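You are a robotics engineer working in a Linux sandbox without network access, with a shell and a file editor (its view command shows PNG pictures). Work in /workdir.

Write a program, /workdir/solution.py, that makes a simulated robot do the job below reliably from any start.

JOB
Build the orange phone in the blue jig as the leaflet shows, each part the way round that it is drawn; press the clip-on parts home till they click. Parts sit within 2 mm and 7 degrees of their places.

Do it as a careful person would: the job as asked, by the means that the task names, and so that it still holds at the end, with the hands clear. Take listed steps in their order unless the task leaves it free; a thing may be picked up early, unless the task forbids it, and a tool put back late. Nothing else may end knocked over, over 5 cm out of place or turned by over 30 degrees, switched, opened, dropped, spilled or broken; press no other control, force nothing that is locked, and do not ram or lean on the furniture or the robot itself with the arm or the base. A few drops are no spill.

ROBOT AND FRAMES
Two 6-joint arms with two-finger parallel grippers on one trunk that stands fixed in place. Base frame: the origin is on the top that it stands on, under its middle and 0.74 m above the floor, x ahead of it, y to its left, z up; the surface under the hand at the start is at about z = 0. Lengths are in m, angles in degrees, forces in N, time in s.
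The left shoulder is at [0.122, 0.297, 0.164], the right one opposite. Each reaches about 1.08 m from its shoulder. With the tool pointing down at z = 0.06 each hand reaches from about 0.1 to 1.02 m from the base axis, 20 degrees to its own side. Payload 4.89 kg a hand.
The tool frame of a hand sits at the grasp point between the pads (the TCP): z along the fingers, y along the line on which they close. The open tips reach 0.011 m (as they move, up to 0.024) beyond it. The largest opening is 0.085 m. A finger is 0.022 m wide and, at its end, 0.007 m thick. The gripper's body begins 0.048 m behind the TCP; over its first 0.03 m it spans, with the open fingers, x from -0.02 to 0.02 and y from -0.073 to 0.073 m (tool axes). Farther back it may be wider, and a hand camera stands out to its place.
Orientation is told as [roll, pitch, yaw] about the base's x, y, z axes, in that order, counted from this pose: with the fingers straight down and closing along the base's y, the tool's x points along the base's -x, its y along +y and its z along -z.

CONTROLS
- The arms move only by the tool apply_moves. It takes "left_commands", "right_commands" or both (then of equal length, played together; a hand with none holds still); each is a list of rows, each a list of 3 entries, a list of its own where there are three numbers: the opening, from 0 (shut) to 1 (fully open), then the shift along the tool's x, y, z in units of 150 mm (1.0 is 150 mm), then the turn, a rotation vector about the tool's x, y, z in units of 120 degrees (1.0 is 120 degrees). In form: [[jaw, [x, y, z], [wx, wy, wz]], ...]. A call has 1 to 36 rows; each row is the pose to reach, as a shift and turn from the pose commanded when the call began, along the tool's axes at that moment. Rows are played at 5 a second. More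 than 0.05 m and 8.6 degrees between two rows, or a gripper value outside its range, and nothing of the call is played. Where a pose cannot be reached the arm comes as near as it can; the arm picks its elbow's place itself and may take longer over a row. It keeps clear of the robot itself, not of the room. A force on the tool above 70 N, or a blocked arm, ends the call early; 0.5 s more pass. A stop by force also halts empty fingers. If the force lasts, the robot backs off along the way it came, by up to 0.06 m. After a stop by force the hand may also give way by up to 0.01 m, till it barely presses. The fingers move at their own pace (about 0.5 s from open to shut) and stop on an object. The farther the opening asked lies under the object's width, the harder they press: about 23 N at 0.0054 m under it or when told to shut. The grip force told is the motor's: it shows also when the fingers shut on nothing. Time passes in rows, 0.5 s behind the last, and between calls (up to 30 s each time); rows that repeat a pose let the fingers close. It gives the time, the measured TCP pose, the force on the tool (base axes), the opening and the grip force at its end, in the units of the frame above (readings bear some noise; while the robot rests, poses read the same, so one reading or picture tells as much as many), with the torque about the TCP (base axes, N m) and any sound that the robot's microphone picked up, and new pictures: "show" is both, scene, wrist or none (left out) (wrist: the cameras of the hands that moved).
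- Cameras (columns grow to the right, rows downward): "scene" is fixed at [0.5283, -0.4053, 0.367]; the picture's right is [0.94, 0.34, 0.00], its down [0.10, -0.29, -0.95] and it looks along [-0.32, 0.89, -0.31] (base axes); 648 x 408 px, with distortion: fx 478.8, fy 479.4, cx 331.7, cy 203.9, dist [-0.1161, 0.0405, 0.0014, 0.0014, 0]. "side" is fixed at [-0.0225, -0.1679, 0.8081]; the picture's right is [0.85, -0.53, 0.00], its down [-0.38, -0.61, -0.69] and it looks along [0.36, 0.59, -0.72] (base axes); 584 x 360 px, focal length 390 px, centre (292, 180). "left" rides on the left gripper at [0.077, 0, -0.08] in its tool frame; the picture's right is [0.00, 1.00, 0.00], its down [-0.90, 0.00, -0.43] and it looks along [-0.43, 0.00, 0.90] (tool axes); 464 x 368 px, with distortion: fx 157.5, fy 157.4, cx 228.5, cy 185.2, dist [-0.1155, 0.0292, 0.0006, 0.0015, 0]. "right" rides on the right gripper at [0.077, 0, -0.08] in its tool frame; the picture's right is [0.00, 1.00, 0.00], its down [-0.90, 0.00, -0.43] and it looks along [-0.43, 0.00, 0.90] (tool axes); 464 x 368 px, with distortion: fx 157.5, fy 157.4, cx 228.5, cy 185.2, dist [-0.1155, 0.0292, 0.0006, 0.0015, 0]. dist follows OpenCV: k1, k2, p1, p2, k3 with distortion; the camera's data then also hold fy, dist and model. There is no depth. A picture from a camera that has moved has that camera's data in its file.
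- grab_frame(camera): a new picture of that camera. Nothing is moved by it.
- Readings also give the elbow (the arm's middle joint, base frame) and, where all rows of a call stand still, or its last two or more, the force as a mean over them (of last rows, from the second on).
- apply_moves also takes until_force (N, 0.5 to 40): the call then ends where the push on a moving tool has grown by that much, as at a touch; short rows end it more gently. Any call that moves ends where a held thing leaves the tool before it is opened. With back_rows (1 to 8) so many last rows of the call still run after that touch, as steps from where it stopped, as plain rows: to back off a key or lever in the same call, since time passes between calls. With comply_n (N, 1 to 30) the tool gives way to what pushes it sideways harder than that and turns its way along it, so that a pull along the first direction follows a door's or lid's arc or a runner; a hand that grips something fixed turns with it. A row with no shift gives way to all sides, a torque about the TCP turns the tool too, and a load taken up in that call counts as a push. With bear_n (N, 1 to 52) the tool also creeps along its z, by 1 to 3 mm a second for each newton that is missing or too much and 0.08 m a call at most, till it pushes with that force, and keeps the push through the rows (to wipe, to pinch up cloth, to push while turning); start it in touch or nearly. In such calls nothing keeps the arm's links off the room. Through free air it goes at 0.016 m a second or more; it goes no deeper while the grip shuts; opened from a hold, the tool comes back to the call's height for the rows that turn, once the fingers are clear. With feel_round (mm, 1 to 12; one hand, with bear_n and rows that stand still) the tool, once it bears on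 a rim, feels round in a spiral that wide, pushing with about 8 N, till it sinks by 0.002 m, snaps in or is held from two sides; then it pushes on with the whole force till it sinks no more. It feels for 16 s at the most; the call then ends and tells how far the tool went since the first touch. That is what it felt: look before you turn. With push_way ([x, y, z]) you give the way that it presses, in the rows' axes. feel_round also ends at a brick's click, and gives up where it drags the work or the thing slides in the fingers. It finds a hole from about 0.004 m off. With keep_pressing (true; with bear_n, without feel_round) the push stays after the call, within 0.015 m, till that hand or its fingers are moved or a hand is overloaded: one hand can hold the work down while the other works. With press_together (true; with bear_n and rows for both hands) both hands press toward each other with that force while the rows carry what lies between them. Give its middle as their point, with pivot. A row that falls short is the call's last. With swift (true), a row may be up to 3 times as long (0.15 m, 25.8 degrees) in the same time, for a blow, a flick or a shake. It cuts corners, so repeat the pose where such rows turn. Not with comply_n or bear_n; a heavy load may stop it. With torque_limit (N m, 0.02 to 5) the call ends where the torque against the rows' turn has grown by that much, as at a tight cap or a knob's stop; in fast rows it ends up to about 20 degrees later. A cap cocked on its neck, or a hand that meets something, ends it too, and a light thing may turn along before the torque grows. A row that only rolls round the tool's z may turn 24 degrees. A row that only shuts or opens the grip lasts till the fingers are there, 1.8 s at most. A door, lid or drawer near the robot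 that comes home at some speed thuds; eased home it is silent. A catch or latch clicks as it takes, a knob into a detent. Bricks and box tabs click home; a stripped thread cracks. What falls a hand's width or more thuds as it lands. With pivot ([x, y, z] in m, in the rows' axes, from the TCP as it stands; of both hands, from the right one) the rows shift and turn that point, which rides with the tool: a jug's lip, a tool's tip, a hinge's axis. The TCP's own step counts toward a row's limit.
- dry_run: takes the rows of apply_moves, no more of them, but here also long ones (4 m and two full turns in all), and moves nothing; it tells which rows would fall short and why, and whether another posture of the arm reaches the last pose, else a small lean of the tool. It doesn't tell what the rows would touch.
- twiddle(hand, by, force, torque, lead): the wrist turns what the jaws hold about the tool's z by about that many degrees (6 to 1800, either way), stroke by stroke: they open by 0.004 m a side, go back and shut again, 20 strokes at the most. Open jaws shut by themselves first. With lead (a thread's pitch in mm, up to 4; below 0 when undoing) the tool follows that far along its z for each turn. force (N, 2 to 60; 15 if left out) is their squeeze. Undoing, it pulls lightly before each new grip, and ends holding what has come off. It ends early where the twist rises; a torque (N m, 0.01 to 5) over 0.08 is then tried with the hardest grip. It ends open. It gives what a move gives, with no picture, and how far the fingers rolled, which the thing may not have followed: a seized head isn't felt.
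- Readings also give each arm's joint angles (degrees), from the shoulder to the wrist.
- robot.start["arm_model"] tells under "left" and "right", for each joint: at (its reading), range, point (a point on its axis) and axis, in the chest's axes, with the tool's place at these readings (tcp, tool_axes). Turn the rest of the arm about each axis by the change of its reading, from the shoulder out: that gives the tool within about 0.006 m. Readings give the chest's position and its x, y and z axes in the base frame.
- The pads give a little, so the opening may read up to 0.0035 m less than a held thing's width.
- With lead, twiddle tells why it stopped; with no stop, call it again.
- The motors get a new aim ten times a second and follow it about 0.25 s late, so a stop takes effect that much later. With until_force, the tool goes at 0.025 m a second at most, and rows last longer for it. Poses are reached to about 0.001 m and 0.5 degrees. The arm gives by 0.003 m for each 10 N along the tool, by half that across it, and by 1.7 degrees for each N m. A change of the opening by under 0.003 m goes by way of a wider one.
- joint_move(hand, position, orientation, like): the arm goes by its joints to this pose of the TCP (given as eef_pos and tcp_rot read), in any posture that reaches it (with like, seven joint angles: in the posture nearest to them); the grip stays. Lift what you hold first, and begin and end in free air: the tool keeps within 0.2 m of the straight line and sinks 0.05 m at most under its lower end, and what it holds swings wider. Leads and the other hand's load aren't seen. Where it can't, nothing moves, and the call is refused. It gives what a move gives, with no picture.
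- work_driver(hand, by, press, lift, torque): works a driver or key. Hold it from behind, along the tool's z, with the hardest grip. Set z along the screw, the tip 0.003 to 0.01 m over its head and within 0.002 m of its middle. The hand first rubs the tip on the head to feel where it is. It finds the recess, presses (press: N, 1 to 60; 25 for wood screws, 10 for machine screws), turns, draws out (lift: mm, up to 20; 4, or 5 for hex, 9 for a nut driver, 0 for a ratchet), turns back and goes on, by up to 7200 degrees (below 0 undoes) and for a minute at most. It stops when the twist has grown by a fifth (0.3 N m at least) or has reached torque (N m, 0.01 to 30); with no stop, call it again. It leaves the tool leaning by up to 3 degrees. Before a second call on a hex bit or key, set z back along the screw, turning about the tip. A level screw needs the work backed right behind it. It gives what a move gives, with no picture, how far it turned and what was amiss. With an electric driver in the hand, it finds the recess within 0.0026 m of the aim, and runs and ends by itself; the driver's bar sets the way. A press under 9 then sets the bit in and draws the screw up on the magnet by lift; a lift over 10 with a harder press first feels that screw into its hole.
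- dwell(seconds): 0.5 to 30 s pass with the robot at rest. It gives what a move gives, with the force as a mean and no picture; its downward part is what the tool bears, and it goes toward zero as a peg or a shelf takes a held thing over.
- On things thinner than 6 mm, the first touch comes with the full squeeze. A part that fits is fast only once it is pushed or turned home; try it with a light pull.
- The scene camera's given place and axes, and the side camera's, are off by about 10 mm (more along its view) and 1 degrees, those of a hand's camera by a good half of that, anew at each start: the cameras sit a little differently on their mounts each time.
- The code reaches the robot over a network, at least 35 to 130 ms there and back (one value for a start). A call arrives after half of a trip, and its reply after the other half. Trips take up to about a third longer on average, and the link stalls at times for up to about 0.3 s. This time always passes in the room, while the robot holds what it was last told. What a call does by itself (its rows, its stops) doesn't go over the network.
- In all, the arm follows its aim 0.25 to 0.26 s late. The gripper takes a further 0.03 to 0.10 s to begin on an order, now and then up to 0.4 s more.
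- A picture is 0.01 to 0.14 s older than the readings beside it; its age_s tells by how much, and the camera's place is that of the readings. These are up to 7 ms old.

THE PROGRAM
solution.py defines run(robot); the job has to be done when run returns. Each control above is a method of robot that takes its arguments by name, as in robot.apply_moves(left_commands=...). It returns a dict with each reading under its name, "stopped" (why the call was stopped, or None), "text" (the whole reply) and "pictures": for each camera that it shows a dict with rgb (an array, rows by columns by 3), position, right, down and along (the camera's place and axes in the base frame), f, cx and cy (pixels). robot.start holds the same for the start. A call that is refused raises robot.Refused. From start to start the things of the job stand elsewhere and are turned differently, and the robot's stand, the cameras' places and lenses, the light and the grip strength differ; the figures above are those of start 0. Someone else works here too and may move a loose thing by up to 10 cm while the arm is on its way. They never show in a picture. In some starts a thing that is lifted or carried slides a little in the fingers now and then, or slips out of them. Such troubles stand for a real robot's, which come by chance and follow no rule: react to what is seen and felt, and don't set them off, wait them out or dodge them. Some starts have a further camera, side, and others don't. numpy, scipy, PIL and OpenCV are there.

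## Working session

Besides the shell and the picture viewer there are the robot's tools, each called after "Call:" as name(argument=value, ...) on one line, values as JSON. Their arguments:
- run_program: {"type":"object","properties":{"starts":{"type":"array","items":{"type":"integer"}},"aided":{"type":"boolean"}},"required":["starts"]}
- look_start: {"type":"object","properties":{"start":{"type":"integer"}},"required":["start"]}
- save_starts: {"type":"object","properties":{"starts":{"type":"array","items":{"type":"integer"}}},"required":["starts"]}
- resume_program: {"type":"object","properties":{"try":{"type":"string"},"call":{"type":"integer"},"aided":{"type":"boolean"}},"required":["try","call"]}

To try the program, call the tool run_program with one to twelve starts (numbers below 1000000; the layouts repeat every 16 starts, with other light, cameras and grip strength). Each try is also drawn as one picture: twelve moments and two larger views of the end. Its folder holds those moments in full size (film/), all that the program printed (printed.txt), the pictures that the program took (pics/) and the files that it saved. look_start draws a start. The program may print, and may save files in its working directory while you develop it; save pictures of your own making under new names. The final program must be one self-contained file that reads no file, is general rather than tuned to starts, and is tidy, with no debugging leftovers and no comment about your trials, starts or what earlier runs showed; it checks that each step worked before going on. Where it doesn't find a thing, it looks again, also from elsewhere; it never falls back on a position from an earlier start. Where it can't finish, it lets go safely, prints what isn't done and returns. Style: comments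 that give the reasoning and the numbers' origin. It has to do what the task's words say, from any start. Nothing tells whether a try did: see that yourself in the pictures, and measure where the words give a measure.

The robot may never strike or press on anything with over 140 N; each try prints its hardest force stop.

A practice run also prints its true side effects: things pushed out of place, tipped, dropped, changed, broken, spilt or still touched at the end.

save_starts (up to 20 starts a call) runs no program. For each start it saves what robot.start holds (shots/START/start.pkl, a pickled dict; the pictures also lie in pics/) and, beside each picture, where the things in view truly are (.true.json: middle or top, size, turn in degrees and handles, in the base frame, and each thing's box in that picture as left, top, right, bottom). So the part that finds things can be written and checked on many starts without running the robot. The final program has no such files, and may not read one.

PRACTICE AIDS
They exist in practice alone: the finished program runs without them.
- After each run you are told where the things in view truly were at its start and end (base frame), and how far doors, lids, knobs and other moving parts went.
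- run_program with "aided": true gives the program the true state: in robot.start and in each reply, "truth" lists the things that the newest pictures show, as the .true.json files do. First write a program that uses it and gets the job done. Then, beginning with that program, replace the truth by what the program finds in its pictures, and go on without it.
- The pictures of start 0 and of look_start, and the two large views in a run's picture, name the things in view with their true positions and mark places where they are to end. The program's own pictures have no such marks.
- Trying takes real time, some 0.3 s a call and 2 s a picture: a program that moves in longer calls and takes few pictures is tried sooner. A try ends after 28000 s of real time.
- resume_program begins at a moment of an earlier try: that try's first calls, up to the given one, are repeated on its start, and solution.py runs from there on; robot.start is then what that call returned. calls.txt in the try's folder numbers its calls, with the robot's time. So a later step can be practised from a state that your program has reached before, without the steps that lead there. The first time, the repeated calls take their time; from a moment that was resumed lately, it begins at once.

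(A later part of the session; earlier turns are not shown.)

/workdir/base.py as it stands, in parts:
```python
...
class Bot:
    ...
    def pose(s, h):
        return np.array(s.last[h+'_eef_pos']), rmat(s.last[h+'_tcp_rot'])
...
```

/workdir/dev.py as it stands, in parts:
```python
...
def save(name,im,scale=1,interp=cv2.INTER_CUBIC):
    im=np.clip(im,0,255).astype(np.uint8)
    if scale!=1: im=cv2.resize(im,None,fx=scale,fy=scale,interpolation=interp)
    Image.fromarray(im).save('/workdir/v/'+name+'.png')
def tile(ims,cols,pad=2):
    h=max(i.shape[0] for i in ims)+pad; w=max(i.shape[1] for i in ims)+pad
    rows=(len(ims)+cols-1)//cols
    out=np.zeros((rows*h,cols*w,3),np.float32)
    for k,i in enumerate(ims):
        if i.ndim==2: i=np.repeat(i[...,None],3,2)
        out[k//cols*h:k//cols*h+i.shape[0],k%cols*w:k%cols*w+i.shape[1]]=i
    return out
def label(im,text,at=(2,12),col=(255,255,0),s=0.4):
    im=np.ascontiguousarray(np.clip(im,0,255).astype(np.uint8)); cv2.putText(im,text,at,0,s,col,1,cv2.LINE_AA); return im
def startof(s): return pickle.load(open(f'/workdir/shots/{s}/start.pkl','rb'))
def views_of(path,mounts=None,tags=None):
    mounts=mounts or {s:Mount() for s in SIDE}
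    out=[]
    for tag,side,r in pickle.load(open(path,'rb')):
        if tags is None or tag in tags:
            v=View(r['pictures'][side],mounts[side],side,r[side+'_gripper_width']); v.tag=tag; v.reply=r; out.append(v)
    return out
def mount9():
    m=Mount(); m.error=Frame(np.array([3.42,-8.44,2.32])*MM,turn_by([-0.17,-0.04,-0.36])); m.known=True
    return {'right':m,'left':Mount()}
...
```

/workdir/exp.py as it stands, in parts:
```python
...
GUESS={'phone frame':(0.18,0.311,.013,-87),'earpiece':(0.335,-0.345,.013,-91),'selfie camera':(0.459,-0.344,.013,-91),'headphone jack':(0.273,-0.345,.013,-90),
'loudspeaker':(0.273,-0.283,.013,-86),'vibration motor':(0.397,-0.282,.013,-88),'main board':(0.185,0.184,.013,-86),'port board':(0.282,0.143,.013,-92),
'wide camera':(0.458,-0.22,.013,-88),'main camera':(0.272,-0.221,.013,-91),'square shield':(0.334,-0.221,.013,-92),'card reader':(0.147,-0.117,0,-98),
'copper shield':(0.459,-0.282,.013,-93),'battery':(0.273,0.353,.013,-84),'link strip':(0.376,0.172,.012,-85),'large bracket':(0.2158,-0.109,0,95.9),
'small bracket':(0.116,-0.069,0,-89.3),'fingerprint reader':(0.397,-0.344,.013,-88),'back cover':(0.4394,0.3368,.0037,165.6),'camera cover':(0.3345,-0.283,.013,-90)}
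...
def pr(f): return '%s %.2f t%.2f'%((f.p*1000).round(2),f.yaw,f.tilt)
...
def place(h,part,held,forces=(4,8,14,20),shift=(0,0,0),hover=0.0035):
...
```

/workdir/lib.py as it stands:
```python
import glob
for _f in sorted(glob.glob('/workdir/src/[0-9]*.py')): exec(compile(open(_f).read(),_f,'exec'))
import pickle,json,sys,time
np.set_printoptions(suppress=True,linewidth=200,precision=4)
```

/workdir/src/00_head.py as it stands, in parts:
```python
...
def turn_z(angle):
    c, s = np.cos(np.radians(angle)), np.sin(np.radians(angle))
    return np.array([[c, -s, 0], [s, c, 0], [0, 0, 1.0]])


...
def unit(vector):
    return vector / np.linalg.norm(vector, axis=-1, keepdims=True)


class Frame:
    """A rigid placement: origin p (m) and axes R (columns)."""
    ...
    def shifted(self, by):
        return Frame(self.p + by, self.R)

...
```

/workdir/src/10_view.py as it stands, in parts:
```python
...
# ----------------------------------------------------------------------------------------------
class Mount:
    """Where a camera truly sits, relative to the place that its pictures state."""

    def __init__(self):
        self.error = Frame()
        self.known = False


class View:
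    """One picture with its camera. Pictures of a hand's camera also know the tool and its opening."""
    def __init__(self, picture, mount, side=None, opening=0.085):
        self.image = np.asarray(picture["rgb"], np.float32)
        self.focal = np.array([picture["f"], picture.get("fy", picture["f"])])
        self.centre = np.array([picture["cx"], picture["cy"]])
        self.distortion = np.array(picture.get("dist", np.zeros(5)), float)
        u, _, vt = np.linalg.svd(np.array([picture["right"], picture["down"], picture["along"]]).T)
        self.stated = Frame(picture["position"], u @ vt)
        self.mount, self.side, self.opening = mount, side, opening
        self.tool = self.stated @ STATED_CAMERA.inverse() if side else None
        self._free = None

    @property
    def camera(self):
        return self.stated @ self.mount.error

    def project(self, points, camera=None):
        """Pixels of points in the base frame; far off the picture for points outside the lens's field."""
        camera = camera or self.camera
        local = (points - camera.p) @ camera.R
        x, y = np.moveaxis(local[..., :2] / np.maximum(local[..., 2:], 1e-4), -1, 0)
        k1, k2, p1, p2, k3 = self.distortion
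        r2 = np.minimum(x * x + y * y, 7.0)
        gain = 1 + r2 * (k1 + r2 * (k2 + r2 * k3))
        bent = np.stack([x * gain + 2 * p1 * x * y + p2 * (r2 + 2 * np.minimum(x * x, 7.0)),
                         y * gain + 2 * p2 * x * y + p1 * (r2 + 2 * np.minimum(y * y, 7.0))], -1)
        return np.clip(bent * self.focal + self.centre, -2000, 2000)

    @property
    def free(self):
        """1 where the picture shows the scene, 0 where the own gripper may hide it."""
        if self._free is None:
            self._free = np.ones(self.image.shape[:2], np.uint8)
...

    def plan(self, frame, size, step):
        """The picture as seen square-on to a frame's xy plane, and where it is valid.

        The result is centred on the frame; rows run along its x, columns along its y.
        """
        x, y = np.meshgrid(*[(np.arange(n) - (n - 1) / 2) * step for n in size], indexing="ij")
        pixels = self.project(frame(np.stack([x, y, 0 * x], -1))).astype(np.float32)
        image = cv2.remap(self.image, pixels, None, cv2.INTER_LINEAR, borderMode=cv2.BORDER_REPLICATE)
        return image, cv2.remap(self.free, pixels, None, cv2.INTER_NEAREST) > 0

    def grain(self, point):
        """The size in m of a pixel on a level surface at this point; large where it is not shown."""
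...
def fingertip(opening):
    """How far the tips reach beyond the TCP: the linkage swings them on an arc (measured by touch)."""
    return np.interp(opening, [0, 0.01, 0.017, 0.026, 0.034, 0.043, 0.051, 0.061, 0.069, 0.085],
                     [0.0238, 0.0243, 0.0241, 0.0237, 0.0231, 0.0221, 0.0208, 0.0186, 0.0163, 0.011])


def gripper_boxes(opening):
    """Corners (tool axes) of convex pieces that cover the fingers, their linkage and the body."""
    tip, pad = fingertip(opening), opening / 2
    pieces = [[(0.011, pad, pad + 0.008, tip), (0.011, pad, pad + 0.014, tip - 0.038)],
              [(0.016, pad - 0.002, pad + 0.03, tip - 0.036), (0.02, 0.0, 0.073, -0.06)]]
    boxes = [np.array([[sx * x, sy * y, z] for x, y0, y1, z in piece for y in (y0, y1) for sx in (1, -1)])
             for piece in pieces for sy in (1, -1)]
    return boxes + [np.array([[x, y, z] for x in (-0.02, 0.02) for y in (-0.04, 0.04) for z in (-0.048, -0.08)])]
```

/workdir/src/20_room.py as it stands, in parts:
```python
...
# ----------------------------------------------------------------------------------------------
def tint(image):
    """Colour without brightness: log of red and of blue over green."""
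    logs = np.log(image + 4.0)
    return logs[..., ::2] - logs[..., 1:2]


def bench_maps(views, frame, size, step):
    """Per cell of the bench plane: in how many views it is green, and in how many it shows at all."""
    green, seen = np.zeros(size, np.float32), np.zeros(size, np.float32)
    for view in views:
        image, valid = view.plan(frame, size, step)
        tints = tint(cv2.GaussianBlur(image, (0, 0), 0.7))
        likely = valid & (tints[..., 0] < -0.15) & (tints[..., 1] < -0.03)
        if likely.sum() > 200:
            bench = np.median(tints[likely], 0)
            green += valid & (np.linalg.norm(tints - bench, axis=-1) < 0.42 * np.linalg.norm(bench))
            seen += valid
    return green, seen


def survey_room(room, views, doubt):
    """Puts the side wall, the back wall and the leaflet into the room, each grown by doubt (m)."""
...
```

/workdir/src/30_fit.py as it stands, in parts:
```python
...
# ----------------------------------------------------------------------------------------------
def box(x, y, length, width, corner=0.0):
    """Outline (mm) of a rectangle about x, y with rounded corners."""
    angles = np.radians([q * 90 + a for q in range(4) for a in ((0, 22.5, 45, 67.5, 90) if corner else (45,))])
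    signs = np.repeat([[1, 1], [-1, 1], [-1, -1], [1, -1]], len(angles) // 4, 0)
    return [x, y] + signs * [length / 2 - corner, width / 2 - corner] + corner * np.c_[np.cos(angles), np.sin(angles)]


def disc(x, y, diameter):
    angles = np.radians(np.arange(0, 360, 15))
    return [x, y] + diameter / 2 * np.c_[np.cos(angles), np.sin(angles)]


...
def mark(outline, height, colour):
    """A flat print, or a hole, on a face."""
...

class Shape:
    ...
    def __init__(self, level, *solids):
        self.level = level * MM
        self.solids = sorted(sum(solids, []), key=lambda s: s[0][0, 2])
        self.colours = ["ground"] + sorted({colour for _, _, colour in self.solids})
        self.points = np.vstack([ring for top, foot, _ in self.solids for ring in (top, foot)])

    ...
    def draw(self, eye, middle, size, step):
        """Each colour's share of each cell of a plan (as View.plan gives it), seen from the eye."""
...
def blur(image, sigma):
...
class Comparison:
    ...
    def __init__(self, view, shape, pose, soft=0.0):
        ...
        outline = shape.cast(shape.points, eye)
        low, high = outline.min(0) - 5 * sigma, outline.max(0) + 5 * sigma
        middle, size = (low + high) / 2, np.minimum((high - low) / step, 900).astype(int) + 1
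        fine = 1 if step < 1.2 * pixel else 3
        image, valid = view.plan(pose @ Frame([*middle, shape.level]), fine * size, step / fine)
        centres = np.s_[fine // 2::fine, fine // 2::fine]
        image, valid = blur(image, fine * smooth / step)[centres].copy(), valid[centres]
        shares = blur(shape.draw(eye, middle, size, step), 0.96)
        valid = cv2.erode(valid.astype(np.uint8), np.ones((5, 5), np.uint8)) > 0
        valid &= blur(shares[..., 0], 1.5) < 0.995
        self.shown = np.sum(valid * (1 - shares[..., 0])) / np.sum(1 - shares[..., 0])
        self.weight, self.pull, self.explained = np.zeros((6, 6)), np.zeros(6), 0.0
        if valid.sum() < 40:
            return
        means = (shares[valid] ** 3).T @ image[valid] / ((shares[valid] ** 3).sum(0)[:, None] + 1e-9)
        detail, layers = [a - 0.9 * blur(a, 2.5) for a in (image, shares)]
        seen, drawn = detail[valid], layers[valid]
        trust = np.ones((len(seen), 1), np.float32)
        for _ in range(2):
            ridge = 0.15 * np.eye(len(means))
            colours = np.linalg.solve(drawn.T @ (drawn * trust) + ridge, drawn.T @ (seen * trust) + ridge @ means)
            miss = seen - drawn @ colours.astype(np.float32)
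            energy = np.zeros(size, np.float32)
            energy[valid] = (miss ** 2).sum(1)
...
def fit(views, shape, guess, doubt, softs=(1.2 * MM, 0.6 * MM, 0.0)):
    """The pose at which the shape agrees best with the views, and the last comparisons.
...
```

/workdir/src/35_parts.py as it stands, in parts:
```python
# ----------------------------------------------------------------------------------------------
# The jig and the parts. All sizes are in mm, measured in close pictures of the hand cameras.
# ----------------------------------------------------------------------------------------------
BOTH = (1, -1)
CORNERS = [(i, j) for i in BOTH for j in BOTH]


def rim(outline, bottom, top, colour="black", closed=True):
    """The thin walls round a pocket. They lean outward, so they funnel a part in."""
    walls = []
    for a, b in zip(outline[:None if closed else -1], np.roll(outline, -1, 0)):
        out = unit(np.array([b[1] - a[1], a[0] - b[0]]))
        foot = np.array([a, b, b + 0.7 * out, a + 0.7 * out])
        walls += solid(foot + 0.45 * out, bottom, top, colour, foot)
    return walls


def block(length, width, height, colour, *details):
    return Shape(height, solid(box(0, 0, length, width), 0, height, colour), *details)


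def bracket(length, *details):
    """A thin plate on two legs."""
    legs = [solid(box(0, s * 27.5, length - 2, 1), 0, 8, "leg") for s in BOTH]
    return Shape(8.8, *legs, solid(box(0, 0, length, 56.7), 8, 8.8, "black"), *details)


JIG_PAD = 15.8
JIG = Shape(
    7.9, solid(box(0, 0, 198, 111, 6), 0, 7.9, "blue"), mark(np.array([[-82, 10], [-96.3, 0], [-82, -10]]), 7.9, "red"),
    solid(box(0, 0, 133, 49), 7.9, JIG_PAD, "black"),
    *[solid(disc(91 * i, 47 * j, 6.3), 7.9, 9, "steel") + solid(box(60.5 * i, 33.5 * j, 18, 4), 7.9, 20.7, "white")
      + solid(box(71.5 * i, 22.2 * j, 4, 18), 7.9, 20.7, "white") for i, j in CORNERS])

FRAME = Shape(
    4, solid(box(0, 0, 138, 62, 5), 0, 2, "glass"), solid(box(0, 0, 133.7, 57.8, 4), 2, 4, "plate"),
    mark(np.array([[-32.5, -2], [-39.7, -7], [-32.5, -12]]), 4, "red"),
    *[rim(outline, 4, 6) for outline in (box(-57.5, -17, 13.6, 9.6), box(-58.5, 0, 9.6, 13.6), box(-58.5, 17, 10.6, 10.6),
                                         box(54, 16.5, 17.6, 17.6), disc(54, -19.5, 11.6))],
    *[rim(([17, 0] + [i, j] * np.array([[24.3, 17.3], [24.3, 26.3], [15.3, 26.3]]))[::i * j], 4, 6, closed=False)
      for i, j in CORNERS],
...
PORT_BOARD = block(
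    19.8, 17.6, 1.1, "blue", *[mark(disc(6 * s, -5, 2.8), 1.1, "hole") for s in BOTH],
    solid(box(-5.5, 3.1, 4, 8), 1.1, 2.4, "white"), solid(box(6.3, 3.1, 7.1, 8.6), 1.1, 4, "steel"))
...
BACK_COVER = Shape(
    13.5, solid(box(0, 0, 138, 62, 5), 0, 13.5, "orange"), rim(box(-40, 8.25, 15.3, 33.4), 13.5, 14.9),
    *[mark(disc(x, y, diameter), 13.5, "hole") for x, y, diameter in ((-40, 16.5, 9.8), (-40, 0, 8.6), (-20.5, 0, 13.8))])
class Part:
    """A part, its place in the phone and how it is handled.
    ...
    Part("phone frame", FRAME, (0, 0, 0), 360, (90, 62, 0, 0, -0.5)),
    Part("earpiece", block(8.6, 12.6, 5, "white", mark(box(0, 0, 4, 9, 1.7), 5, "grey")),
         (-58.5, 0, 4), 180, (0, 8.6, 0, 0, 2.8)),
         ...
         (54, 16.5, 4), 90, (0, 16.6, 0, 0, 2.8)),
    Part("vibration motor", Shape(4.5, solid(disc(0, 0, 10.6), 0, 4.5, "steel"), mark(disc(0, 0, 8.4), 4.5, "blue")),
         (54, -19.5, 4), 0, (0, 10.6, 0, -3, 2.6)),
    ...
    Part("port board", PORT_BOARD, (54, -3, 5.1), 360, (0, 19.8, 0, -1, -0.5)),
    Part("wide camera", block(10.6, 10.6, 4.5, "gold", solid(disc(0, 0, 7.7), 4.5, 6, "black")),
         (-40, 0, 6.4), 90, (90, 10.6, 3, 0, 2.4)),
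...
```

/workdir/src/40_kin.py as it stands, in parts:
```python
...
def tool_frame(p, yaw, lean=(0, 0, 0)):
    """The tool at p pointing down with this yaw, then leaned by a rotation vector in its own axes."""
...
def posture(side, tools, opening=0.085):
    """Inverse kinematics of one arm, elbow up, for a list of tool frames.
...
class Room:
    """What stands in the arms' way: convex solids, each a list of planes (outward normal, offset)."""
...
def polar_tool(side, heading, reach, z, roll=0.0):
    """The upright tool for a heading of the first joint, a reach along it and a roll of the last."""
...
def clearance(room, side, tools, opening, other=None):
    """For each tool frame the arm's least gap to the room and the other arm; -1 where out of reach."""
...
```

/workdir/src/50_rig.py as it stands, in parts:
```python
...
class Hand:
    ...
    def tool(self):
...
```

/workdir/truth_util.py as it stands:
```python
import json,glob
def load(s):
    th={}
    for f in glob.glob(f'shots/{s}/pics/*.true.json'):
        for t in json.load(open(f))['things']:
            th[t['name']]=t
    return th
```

View /workdir/v/a.png

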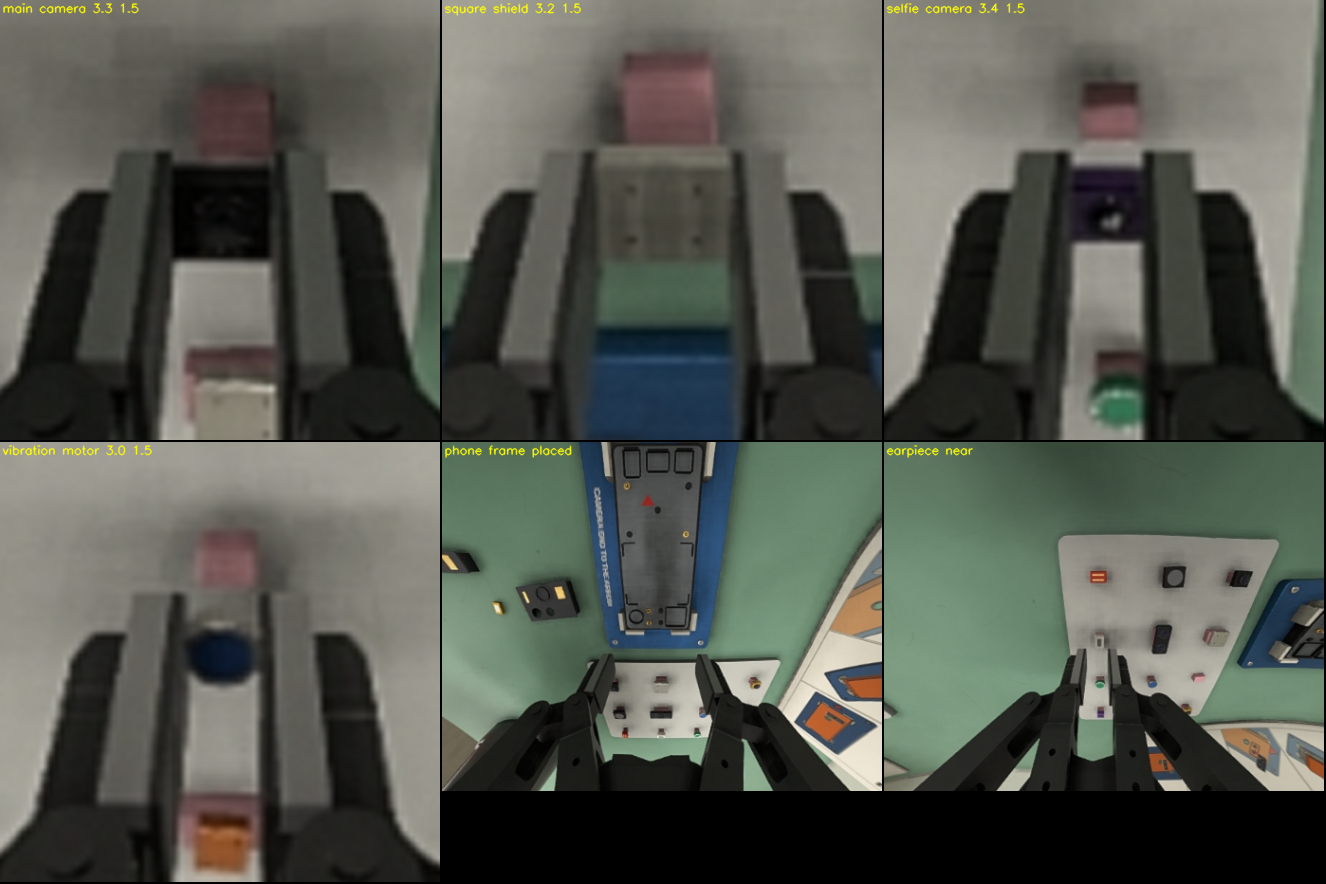

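```bash
cd /workdir; cat > /tmp/a.py <<'E'
import sys; sys.path.insert(0,'/workdir')
from dev import *
from truth_util import load
def bench_colour(view):
    px=cv2.resize(view.image,None,fx=0.25,fy=0.25,interpolation=cv2.INTER_AREA).reshape(-1,3)
    t=tint(px); likely=(t[:,0]<-0.15)&(t[:,1]<-0.03)&(px[:,1]>30)
    return np.median(px[likely],0)
ims=[]
for s in range(16):
    st=startof(s); t=load(s)
    for cam in ('left','right','scene'):
        v=View(st['pictures'][cam],Mount(),cam if cam in SIDE else None)
        b=bench_colour(v)
        im=v.image/b*[85,120,92]
        tt=tint(cv2.GaussianBlur(im,(0,0),1)); 
        blue=(tt[...,0]<-0.6)&(tt[...,1]>0.25)&(im[...,2]>40)
        if s%2==0: print(s,cam,b,'blue',np.median(im[blue],0).round() if blue.sum()>50 else None,end=' | ' if cam!='scene' else '\n')
    F=Frame([0.35,0.2,0.008]); vs=[View(st['pictures'][c],Mount(),c) for c in SIDE]
    acc=0;W=0
    for v in vs:
        im,ok=v.plan(F,(200,420),0.0035); im=im/bench_colour(v)*[85,120,92]
        x,y=np.meshgrid((np.arange(200)-99.5)*.0035+.35,(np.arange(420)-209.5)*.0035+.2,indexing='ij')
        w=ok/((x-v.camera.p[0])**2+(y-v.camera.p[1])**2+0.1)**6
        acc=acc+im*w[...,None]; W=W+w
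    ims.append(label((acc/(W[...,None]+1e-9))[::-1,::-1],str(s)))
save('a',tile(ims,4))
E
python3 /tmp/a.py
```

```text
0 left [113.875  151.625  134.6875] blue [ 48.  93. 124.] | 0 right [120.1875 161.125  146.625 ] blue [28. 55. 75.] | 0 scene [131.0625 166.625  143.6875] blue None
2 left [ 88.125  109.1875  89.125 ] blue None | 2 right [ 91.25   118.6875 100.    ] blue [ 54. 104. 145.] | 2 scene [ 93.4375 119.4375  97.1875] blue [26. 53. 73.]
4 left [109.75   144.625  122.1875] blue None | 4 right [133.0625 162.5625 132.4375] blue [ 59. 111. 148.] | 4 scene [106.9375 143.6875 120.8125] blue None
6 left [ 78.75   100.4375  85.0625] blue [ 41.  78. 106.] | 6 right [ 93.5  121.75 104.5 ] blue [ 60. 115. 158.] | 6 scene [ 79.5    107.0625  93.1875] blue [11. 36. 52.]
8 left [72.9375 97.4375 80.375 ] blue [ 47.  91. 129.] | 8 right [100.5625 125.9375 102.3125] blue [34. 66. 93.] | 8 scene [ 88.75   120.1875 100.4688] blue [26. 52. 73.]
10 left [64.4375 86.5625 73.9375] blue [ 38.  76. 108.] | 10 right [ 81.     104.5     84.1875] blue [ 60. 116. 162.] | 10 scene [ 87.     114.875   96.1875] blue [32. 64. 89.]
12 left [68.875  90.5    73.4062] blue None | 12 right [ 91.8125 116.8125  92.5   ] blue [ 43.  82. 117.] | 12 scene [ 81.75  105.75   86.875] blue [28. 57. 79.]
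14 left [ 85.3125 118.625  104.2812] blue None | 14 right [105.625  143.8125 126.0625] blue [ 39.  78. 106.] | 14 scene [111.0625 153.875  141.8125] blue [37. 72. 99.]
```

View /workdir/v/a.png

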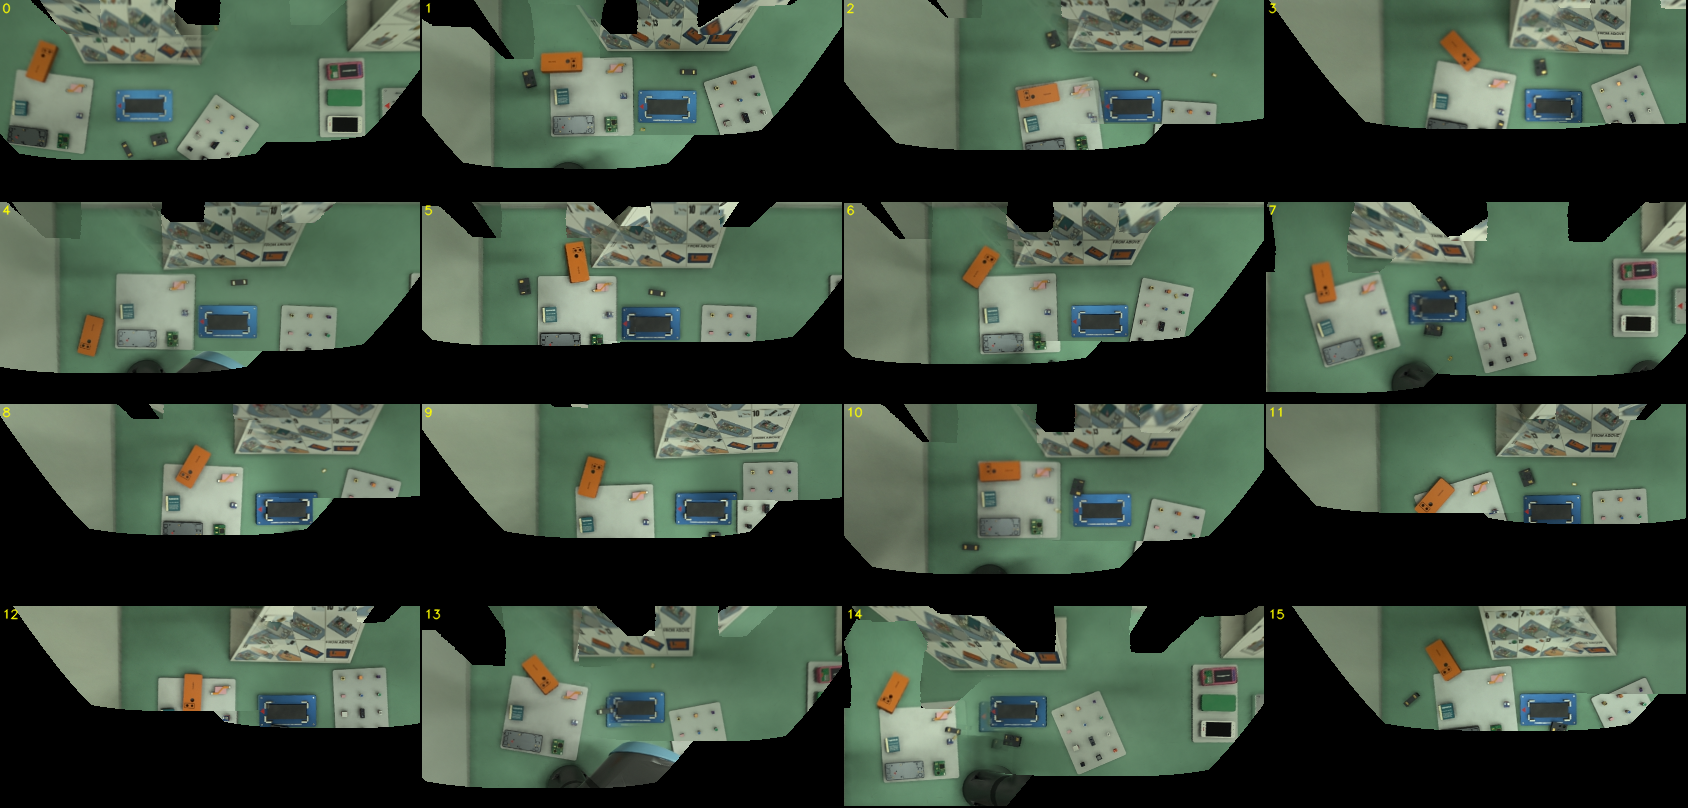

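```bash
cd /workdir; python3 - <<'E'
import re
s=open('src/10_view.py').read()
s=s.replace('''        self.image = np.asarray(picture["rgb"], np.float32)
''','''        self.image = balanced(np.asarray(picture["rgb"], np.float32))
''')
s=s.replace('''class Mount:
''','''BENCH = np.array([85, 120, 92], np.float32)       # all pictures are scaled so that the bench has this colour


def tint(image):
    """Colour without brightness: log of red and of blue over green."""
    logs = np.log(image + 4.0)
    return logs[..., ::2] - logs[..., 1:2]


def balanced(image):
    """The picture without its colour cast and exposure, judged by the green bench that shows in each."""
    pixels = cv2.resize(image, None, fx=0.25, fy=0.25, interpolation=cv2.INTER_AREA).reshape(-1, 3)
    tints = tint(pixels)
    green = (tints[:, 0] < -0.15) & (tints[:, 1] < -0.03) & (pixels[:, 1] > 30)
    return image * BENCH / np.median(pixels[green], 0) if green.sum() > 100 else image


class Mount:
''')
old=s[s.index('    @property\n    def free'):s.index('    def plan(')]
new='''    @property
    def free(self):
        """1 where the picture shows the scene, 0 where the own gripper may hide it."""
        if self._free is None:
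            self._free = np.ones(self.image.shape[:2], np.uint8)
            for corners in gripper_boxes(self.opening) if self.side else []:
                outline = cv2.convexHull(self.project(self.tool(corners)).astype(np.float32))
                cv2.fillConvexPoly(self._free, (16 * outline).round().astype(np.int32), 0, shift=4)
            if not self.mount.known:        # the camera may sit 0.01 m off, which is 12 pixels at the fingers
                self._free = cv2.erode(self._free, np.ones((27, 27), np.uint8))
        return self._free

'''
s=s.replace(old,new)
old=s[s.index('    pieces = [[(0.011'):s.index('    boxes = [np.array')]
s=s.replace(old,'''    pieces = [[(0.0115, pad, pad + 0.009, tip), (0.0115, pad, pad + 0.011, tip - 0.038)],
              [(0.009, pad + 0.004, pad + 0.016, tip - 0.004), (0.009, pad + 0.004, pad + 0.022, tip - 0.038)],
              [(0.015, pad + 0.001, pad + 0.03, tip - 0.034), (0.02, 0.004, 0.075, -0.06)]]
''')
open('src/10_view.py','w').write(s)
s=open('src/20_room.py').read()
old=s[s.index('def tint'):s.index('def bench_maps')]
s=s.replace(old,'')
open('src/20_room.py','w').write(s)
E
cat > /tmp/a.py <<'E'
import sys; sys.path.insert(0,'/workdir')
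from dev import *
V=views_of('runs/016_start9/log.pkl',mount9()); V2=views_of('runs/015_start9/log.pkl',mount9())
ims=[]
for v in [V[0],V[7],V[14]]+[v for v in V2 if v.tag in('phone frame placed','earpiece near','phone frame hover')]:
    im=v.image.copy()*1.3; im[v.free==0]+=[60,0,0]
    ims.append(cv2.resize(im[130:368,92:372],None,fx=2,fy=2,interpolation=cv2.INTER_NEAREST))
save('a',tile(ims,3))
E
python3 /tmp/a.py
```

```text
(no output)
```

View /workdir/v/a.png

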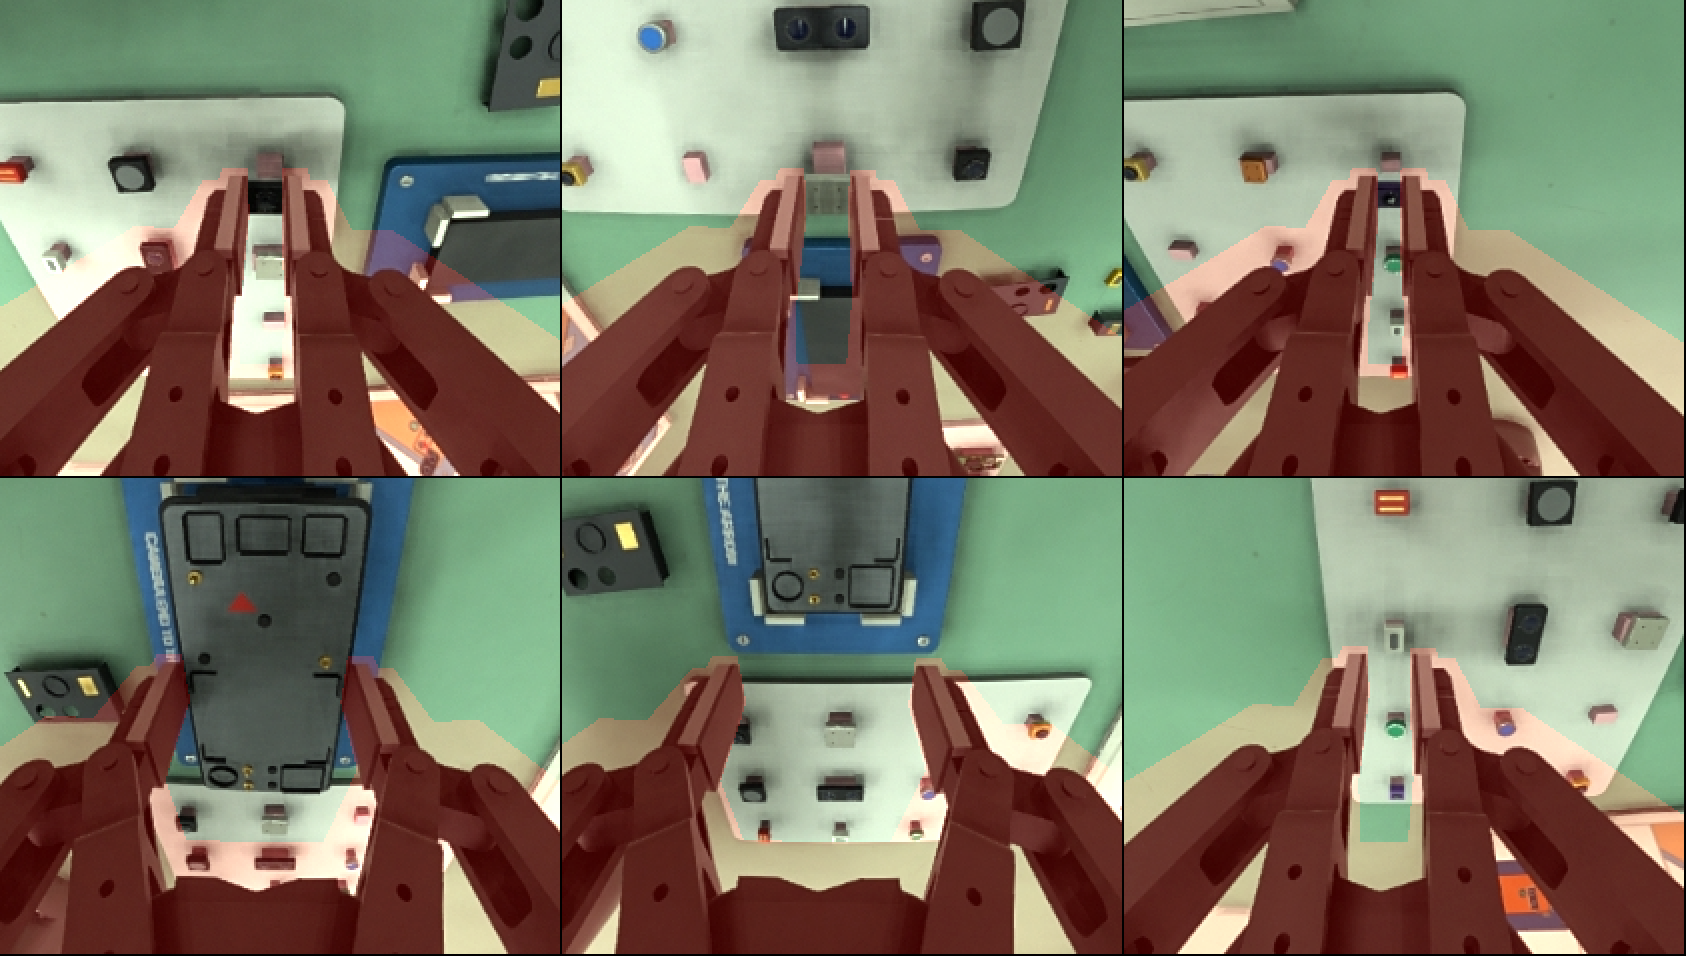

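```bash
cd /workdir; python3 - <<'E'
s=open('src/30_fit.py').read()
s=s.replace('''        valid = cv2.erode(valid.astype(np.uint8), np.ones((5, 5), np.uint8)) > 0
        valid &= blur(shares[..., 0], 1.5) < 0.995
''','''        clear = cv2.erode(valid.astype(np.float32), np.ones((3, 3), np.uint8))[..., None]
        valid = (clear[..., 0] > 0) & (blur(shares[..., 0], 1.5) < 0.995)
''')
s=s.replace('''[a - 0.9 * blur(a, 2.5) for a in (image, shares)]''','''[a - 0.9 * blur(a * clear, 2.5) / (blur(clear, 2.5) + 1e-4) for a in (image, shares)]''')
open('src/30_fit.py','w').write(s)
E
cat > /tmp/a.py <<'E'
import sys; sys.path.insert(0,'/workdir')
from dev import *
exec(open('/workdir/exp.py').read())
V=views_of('runs/012_start9/log.pkl',mount9())+views_of('runs/010_start9/log.pkl',mount9())
V=[v for v in V if v.side=='right']
POS={}
for part in PARTS+[Part('jig',JIG,(0,0,0),360,(0,0,0,0,0))]:
    g=GUESS.get(part.name,(0.32951,-0.0652,0,-89.84)); pose=Frame(g[:3],turn_z(g[3]))
    vs=sorted([v for v in V if unit(v.camera.p-pose.p)[2]>0.85 and v.grain(pose.p)<1.6e-3],key=lambda v:v.grain(pose.p))[:10]
    if not vs: print(part.name,'none'); continue
    p,cs=fit(vs,part.shape,pose,(3*MM,2*MM,5 if g[2]<0.01 else 0.001,5 if part.symmetry else 0.001))
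    POS[part.name]=p
    cs=[c for c in cs if c.shown>0.8]
    C=np.array([c.colours for c in cs])
    print(part.name,pr(p),len(cs),'expl %.2f'%np.median([c.explained for c in cs]),{n:tuple(np.median(C[:,i],0).round().astype(int).tolist()) for i,n in enumerate(part.shape.colours)})
pickle.dump({k:(p.p,p.R) for k,p in POS.items()},open('pos9.pkl','wb'))
E
python3 /tmp/a.py
```

```text
phone frame [179.66 311.34  12.28] -87.18 t0.00 1 expl 0.85 {'ground': (94, 104, 92), 'black': (36, 39, 36), 'glass': (17, 20, 16), 'gold': (130, 123, 83), 'plate': (71, 79, 73), 'post': (32, 34, 31), 'red': (130, 61, 54)}
earpiece [ 335.02 -345.06   13.55] -89.89 t0.00 2 expl 0.92 {'ground': (99, 107, 96), 'grey': (82, 89, 81), 'white': (163, 174, 153)}
selfie camera none
headphone jack [ 273.04 -345.53   13.63] -89.94 t0.00 1 expl 0.95 {'ground': (97, 94, 81), 'gold': (201, 175, 107), 'red': (120, 42, 31)}
loudspeaker [ 272.7  -283.5    12.38] -85.43 t0.00 3 expl 0.86 {'ground': (98, 106, 95), 'black': (34, 36, 33), 'grey': (79, 86, 79)}
vibration motor [ 396.54 -282.21   12.31] -88.00 t0.00 3 expl 0.72 {'ground': (91, 99, 92), 'blue': (37, 72, 117), 'steel': (125, 140, 135)}
main board [184.89 184.18  13.06] -86.13 t0.00 3 expl 0.78 {'ground': (82, 93, 81), 'black': (24, 35, 24), 'board': (26, 63, 39), 'gold': (100, 101, 60), 'hole': (55, 65, 55), 'steel': (108, 139, 109), 'white': (153, 165, 142)}
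port board [281.77 143.34  12.75] -91.36 t0.00 2 expl 0.83 {'ground': (84, 90, 83), 'blue': (23, 44, 66), 'hole': (48, 38, 38), 'steel': (89, 103, 95), 'white': (150, 166, 150)}
wide camera [ 458.33 -219.3    13.25] -88.52 t0.00 1 expl 0.76 {'ground': (130, 143, 130), 'black': (40, 40, 35), 'gold': (164, 156, 101)}
main camera [ 271.78 -221.44   13.47] -90.66 t0.00 2 expl 0.73 {'ground': (96, 103, 92), 'black': (27, 29, 26), 'lens': (11, 13, 23), 'ring': (35, 37, 35)}
square shield [ 334.19 -220.6     9.76] -91.56 t0.00 4 expl 0.43 {'ground': (90, 92, 82), 'black': (105, 112, 97), 'steel': (114, 123, 107)}
card reader [ 147.31 -117.79   -0.1 ] -97.72 t1.22 4 expl 0.80 {'ground': (70, 91, 64), 'steel': (130, 134, 104), 'yellow': (156, 144, 49)}
copper shield none
battery [273.16 353.11  12.55] -83.59 t0.00 2 expl 0.29 {'ground': (76, 90, 81), 'cream': (154, 167, 132), 'teal': (30, 67, 65)}
link strip [375.5  172.04  11.94] -84.93 t0.00 4 expl 0.62 {'ground': (111, 94, 73), 'black': (53, 35, 19), 'orange': (140, 94, 22), 'steel': (118, 112, 90)}
large bracket [ 215.79 -108.94   -0.02] 95.82 t0.24 6 expl 0.68 {'ground': (58, 77, 62), 'black': (41, 46, 42), 'gold': (132, 122, 69), 'hole': (22, 31, 24), 'leg': (0, 0, 0), 'ring': (44, 50, 46)}
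small bracket [115.95 -69.07  -0.41] -89.47 t0.90 1 expl 0.82 {'ground': (48, 63, 50), 'black': (40, 44, 40), 'gold': (134, 121, 68), 'leg': (0, 0, 0)}
fingerprint reader [ 396.84 -344.5    12.86] -88.00 t0.00 2 expl 0.26 {'ground': (89, 103, 89), 'green': (40, 107, 72), 'steel': (75, 103, 82)}
back cover [439.97 336.71   4.5 ] 165.79 t3.00 2 expl 0.67 {'ground': (84, 80, 54), 'black': (91, 38, 5), 'hole': (38, 14, -1), 'orange': (149, 83, 27)}
camera cover [ 334.3 -282.9   13.7] -89.69 t0.00 3 expl 0.61 {'ground': (91, 99, 89), 'black': (31, 34, 33), 'lens': (10, 13, 21), 'ring': (34, 38, 36)}
jig [329.5  -65.07  -0.46] -89.82 t0.26 1 expl 0.39 {'ground': (53, 76, 70), 'black': (35, 40, 38), 'blue': (27, 50, 67), 'red': (92, 45, 47), 'steel': (92, 107, 103), 'white': (106, 120, 113)}
```

```bash
cd /workdir; python3 - <<'E'
s=open('src/35_parts.py').read()
s=s.replace('''mark(disc(0, 0, 8.4), 4.5, "blue")''','''mark(disc(0, 0, 8.4), 4.5, "azure")''')
s=s.replace('''    19.8, 17.6, 1.1, "blue",''','''    19.8, 17.6, 1.1, "navy",''')
s=s.replace('''block(10.6, 10.6, 4.5, "gold",''','''block(10.6, 10.6, 4.5, "brass",''')
s=s.replace('''rim(box(-40, 8.25, 15.3, 33.4), 13.5, 14.9)''','''rim(box(-40, 8.25, 15.3, 33.4), 13.5, 14.9, "rust")''')
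s=s.replace('''mark(box(0, 0, 4, 9, 1.7), 5, "grey")''','''mark(box(0, 0, 4, 9, 1.7), 5, "grey")''')
s=s.replace('''BOTH = (1, -1)
''','''BOTH = (1, -1)
''')
open('src/35_parts.py','w').write(s)
s=open('src/30_fit.py').read()
s=s.replace('''def box(x, y, length''','''# Typical colours of top faces in balanced pictures.
PALETTE = dict(
    ground=(0, 0, 0), black=(32, 35, 32), glass=(20, 22, 20), plate=(70, 78, 72), post=(32, 34, 31), grey=(80, 87, 80),
    white=(160, 170, 152), steel=(125, 135, 120), gold=(160, 145, 80), brass=(160, 135, 60), copper=(160, 100, 50),
    red=(135, 45, 35), orange=(160, 88, 27), rust=(100, 48, 14), yellow=(160, 140, 45), cream=(160, 165, 130),
    green=(40, 120, 75), board=(26, 66, 40), teal=(28, 72, 70), blue=(36, 72, 102), navy=(25, 48, 76),
    azure=(37, 80, 135), purple=(70, 42, 92), lens=(12, 14, 23), ring=(40, 43, 40), leg=(20, 22, 20), hole=(35, 38, 33))


def box(x, y, length''')
s=s.replace('''        self.points = np.vstack''','''        self.paint = np.array([PALETTE[colour] for colour in self.colours], np.float32)
        self.points = np.vstack''')
open('src/30_fit.py','w').write(s)
open('src/38_search.py','w').write('''

# ----------------------------------------------------------------------------------------------
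# Searching pictures for a shape
# ----------------------------------------------------------------------------------------------
SEARCH_LEVEL = 0.012        # about the middle between the tops of parts on the bench and on pedestals


def templates(shape, symmetry, step):
    """For each yaw: the shape's colours from straight above, the ground's share, and a window round it."""
    reach = np.linalg.norm(shape.points[:, :2], axis=1).max()
    half = int(reach / step) + 4
    shares = shape.draw(np.array([0, 0, 1.0]), np.zeros(2), (2 * half + 1,) * 2, step)
    layers = blur(np.dstack([shares @ shape.paint, 1 - shares[..., 0]]), 0.8)
    # From one yaw to the next the far corner moves by about two cells.
    for yaw in np.linspace(0, symmetry, max(1, round(np.radians(symmetry) * reach / step / 2)), endpoint=False):
        turned = cv2.warpAffine(layers, cv2.getRotationMatrix2D((half, half), yaw, 1), layers.shape[:2])
        window = np.minimum(1, 3 * blur(turned[..., 3], 1.5))
        yield yaw, turned[..., :3], 1 - turned[..., 3], window


def search(view, shape, symmetry, count=3):
    """The places in a view that look most like the shape lying face up: (score, point, yaw) each.

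    The score is the share of the contrast in the window that the shape explains, given the best ground
    colour and a brightness between 0.6 and 1.6 of the usual. The points lie at SEARCH_LEVEL.
    """
    eye = view.camera.p
    height = eye[2] - SEARCH_LEVEL
    step = max(0.9 * height / view.focal[0], np.ptp(shape.points[:, :2], axis=0).min() / 18)
    size = 2 * int(1.2 * height / step) + 1         # out to 50 degrees from the vertical
    centre = Frame([eye[0], eye[1], SEARCH_LEVEL])
    fine = 1 if step < 1.5 * height / view.focal[0] else 3
    image, valid = view.plan(centre, (fine * size,) * 2, step / fine)
    image = blur(cv2.resize(image, (size, size), interpolation=cv2.INTER_AREA), 0.5)
    valid = cv2.resize(valid.astype(np.float32), (size, size), interpolation=cv2.INTER_AREA)
    power = (image ** 2).sum(-1)

    def summed(layer, kernel):
        return cv2.filter2D(layer, -1, kernel, borderType=cv2.BORDER_CONSTANT)

    best, best_yaw = np.zeros((size, size), np.float32), np.zeros((size, size))
    for yaw, paint, ground, window in templates(shape, symmetry, step):
        bare = ground * window / np.sqrt(np.sum(ground ** 2 * window))
        paint = paint - ground[..., None] * np.tensordot(bare, paint, 2) / np.sum(bare * ground)
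        along = sum(summed(image[..., i], paint[..., i] * window) for i in range(3))
        norm, total = np.sum(paint ** 2 * window[..., None]), summed(power, window)
        gain = np.clip(along / norm, 0.6, 1.6)
        miss = total - (summed(image, bare) ** 2).sum(-1) - 2 * gain * along + gain ** 2 * norm
        contrast = total - (summed(image, window) ** 2).sum(-1) / window.sum()
        score = 1 - (miss + 20 * window.sum()) / (contrast + 20 * window.sum())      # 20: the pictures' grain, squared
        score[summed(valid, window) < 0.9 * window.sum()] = 0
        best_yaw[score > best] = yaw
        best = np.maximum(best, score)
    found = []
    for _ in range(count):
        cell = np.unravel_index(best.argmax(), best.shape)
        if best[cell] > 0:
            found.append((best[cell], centre([*(np.array(cell) - size // 2) * step, 0]), best_yaw[cell]))
        cv2.circle(best, (int(cell[1]), int(cell[0])), len(window) // 2, 0, -1)
    return found
''')
E
cat > /tmp/a.py <<'E'
import sys; sys.path.insert(0,'/workdir')
from dev import *
J={}
for s in range(16):
    st=startof(s); t0=time.time(); out=[]
    for c in SIDE:
        v=View(st['pictures'][c],Mount(),c)
        out+=search(v,JIG,360,2)
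    out.sort(key=lambda o:-o[0]); J[s]=out[0]
    print(s,[(round(float(a),2),p[:2].round(3).tolist(),round(y)) for a,p,y in out[:3]],'%.1f'%(time.time()-t0))
pickle.dump(J,open('jigs.pkl','wb'))
E
python3 /tmp/a.py
```

```text
0 [(0.73, [0.327, 0.429], 272)] 1.3
1 [(0.64, [0.323, 0.075], 272), (0.03, [0.331, 0.132], 265)] 1.1
2 [(0.63, [0.327, -0.075], 272), (0.47, [0.34, -0.057], 272)] 1.4
3 [(0.7, [0.329, -0.077], 272), (0.35, [0.332, -0.07], 272)] 1.4
4 [(0.62, [0.279, 0.141], 272), (0.55, [0.284, 0.147], 272)] 1.6
5 [(0.59, [0.274, 0.138], 272)] 1.4
6 [(0.65, [0.284, 0.038], 272)] 1.4
7 [(0.54, [0.335, 0.341], 272)] 1.5
8 [(0.55, [0.331, -0.068], 272)] 1.4
9 [(0.58, [0.332, -0.051], 272)] 1.5
10 [(0.66, [0.323, 0.032], 272), (0.51, [0.331, 0.042], 272)] 1.5
11 [(0.13, [0.34, -0.066], 82)] 1.5
12 [(0.46, [0.336, -0.073], 272)] 1.2
13 [(0.61, [0.343, 0.188], 272), (0.5, [0.329, 0.188], 272)] 1.3
14 [(0.64, [0.331, 0.33], 272), (0.21, [0.057, 0.468], 189)] 1.4
15 [(0.58, [0.335, -0.057], 272), (0.12, [0.754, 0.116], 63)] 1.3
```

```bash
cd /workdir; cat > /tmp/a.py <<'E'
import sys; sys.path.insert(0,'/workdir')
from dev import *
from truth_util import load
J=pickle.load(open('jigs.pkl','rb')); BY={p.name:p for p in PARTS}
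def grip_frame(part,flip): return tool_frame(part.grip+[0,0,fingertip(part.width)],part.closing-90+180*flip)
for s in range(16):
    st=startof(s); room=Room(); sw,bw,lf=survey_room(room,[View(st['pictures'][c],Mount(),c) for c in SIDE],0.008)
    jig=Frame([*J[s][1][:2],0.0158],turn_z(-90)); T=load(s); line=[]
    base={sd:posture(sd,[polar_tool(sd,-60,0.3,0.5)])[0][0][:3] for sd in SIDE}
    def ok(side,t,w): return clearance(room,side,[t,t.shifted([0,0,0.03])],w+0.008,base[OTHER[side]]).min()
    placeok={}
    for part in PARTS:
        key=[k for k in T if k.endswith(part.name)]
        pl={(sd,f):ok(sd,jig@part.place@grip_frame(part,f),part.width) for sd in SIDE for f in (0,1)}
        if not key:
            line.append('%s:(%s)'%(part.name[:7],''.join(sd[0]*(g>0.004) for (sd,f),g in pl.items()))); continue
        t=T[key[0]]; pose=Frame([*t['centre'][:2],t['foot_top_z'][0]],turn_z(t['yaw']))
        pk={(sd,f):ok(sd,pose@grip_frame(part,f),part.width) for sd in SIDE for f in (0,1)}
        both=[k for k in pk if min(pk[k],pl[k])>0.004]
        if not both: line.append('!!%s pick %s place %s'%(part.name,{a[0]+str(b):round(float(g)*1000) for (a,b),g in pk.items()},{a[0]+str(b):round(float(g)*1000) for (a,b),g in pl.items()}))
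        elif len({k[0] for k in both})==1: line.append(part.name[:7]+':'+''.join(k[0][0] for k in both))
    print(s,'wall %.2f leaflet %.2f'%(sw,lf.p[0]),' '.join(line))
E
python3 /tmp/a.py
```

```text
Traceback (most recent call last):
  File "/tmp/a.py", line 16, in <module>
    line.append('%s:(%s)'%(part.name[:7],''.join(sd[0]*(g>0.004) for (sd,f),g in pl.items()))); continue
                                         ~~~~~~~^^^^^^^^^^^^^^^^^^^^^^^^^^^^^^^^^^^^^^^^^^^^
  File "/tmp/a.py", line 16, in <genexpr>
    line.append('%s:(%s)'%(part.name[:7],''.join(sd[0]*(g>0.004) for (sd,f),g in pl.items()))); continue
                                                 ~~~~~^^~~~~~~~~
TypeError: can't multiply sequence by non-int of type 'numpy.bool'
```

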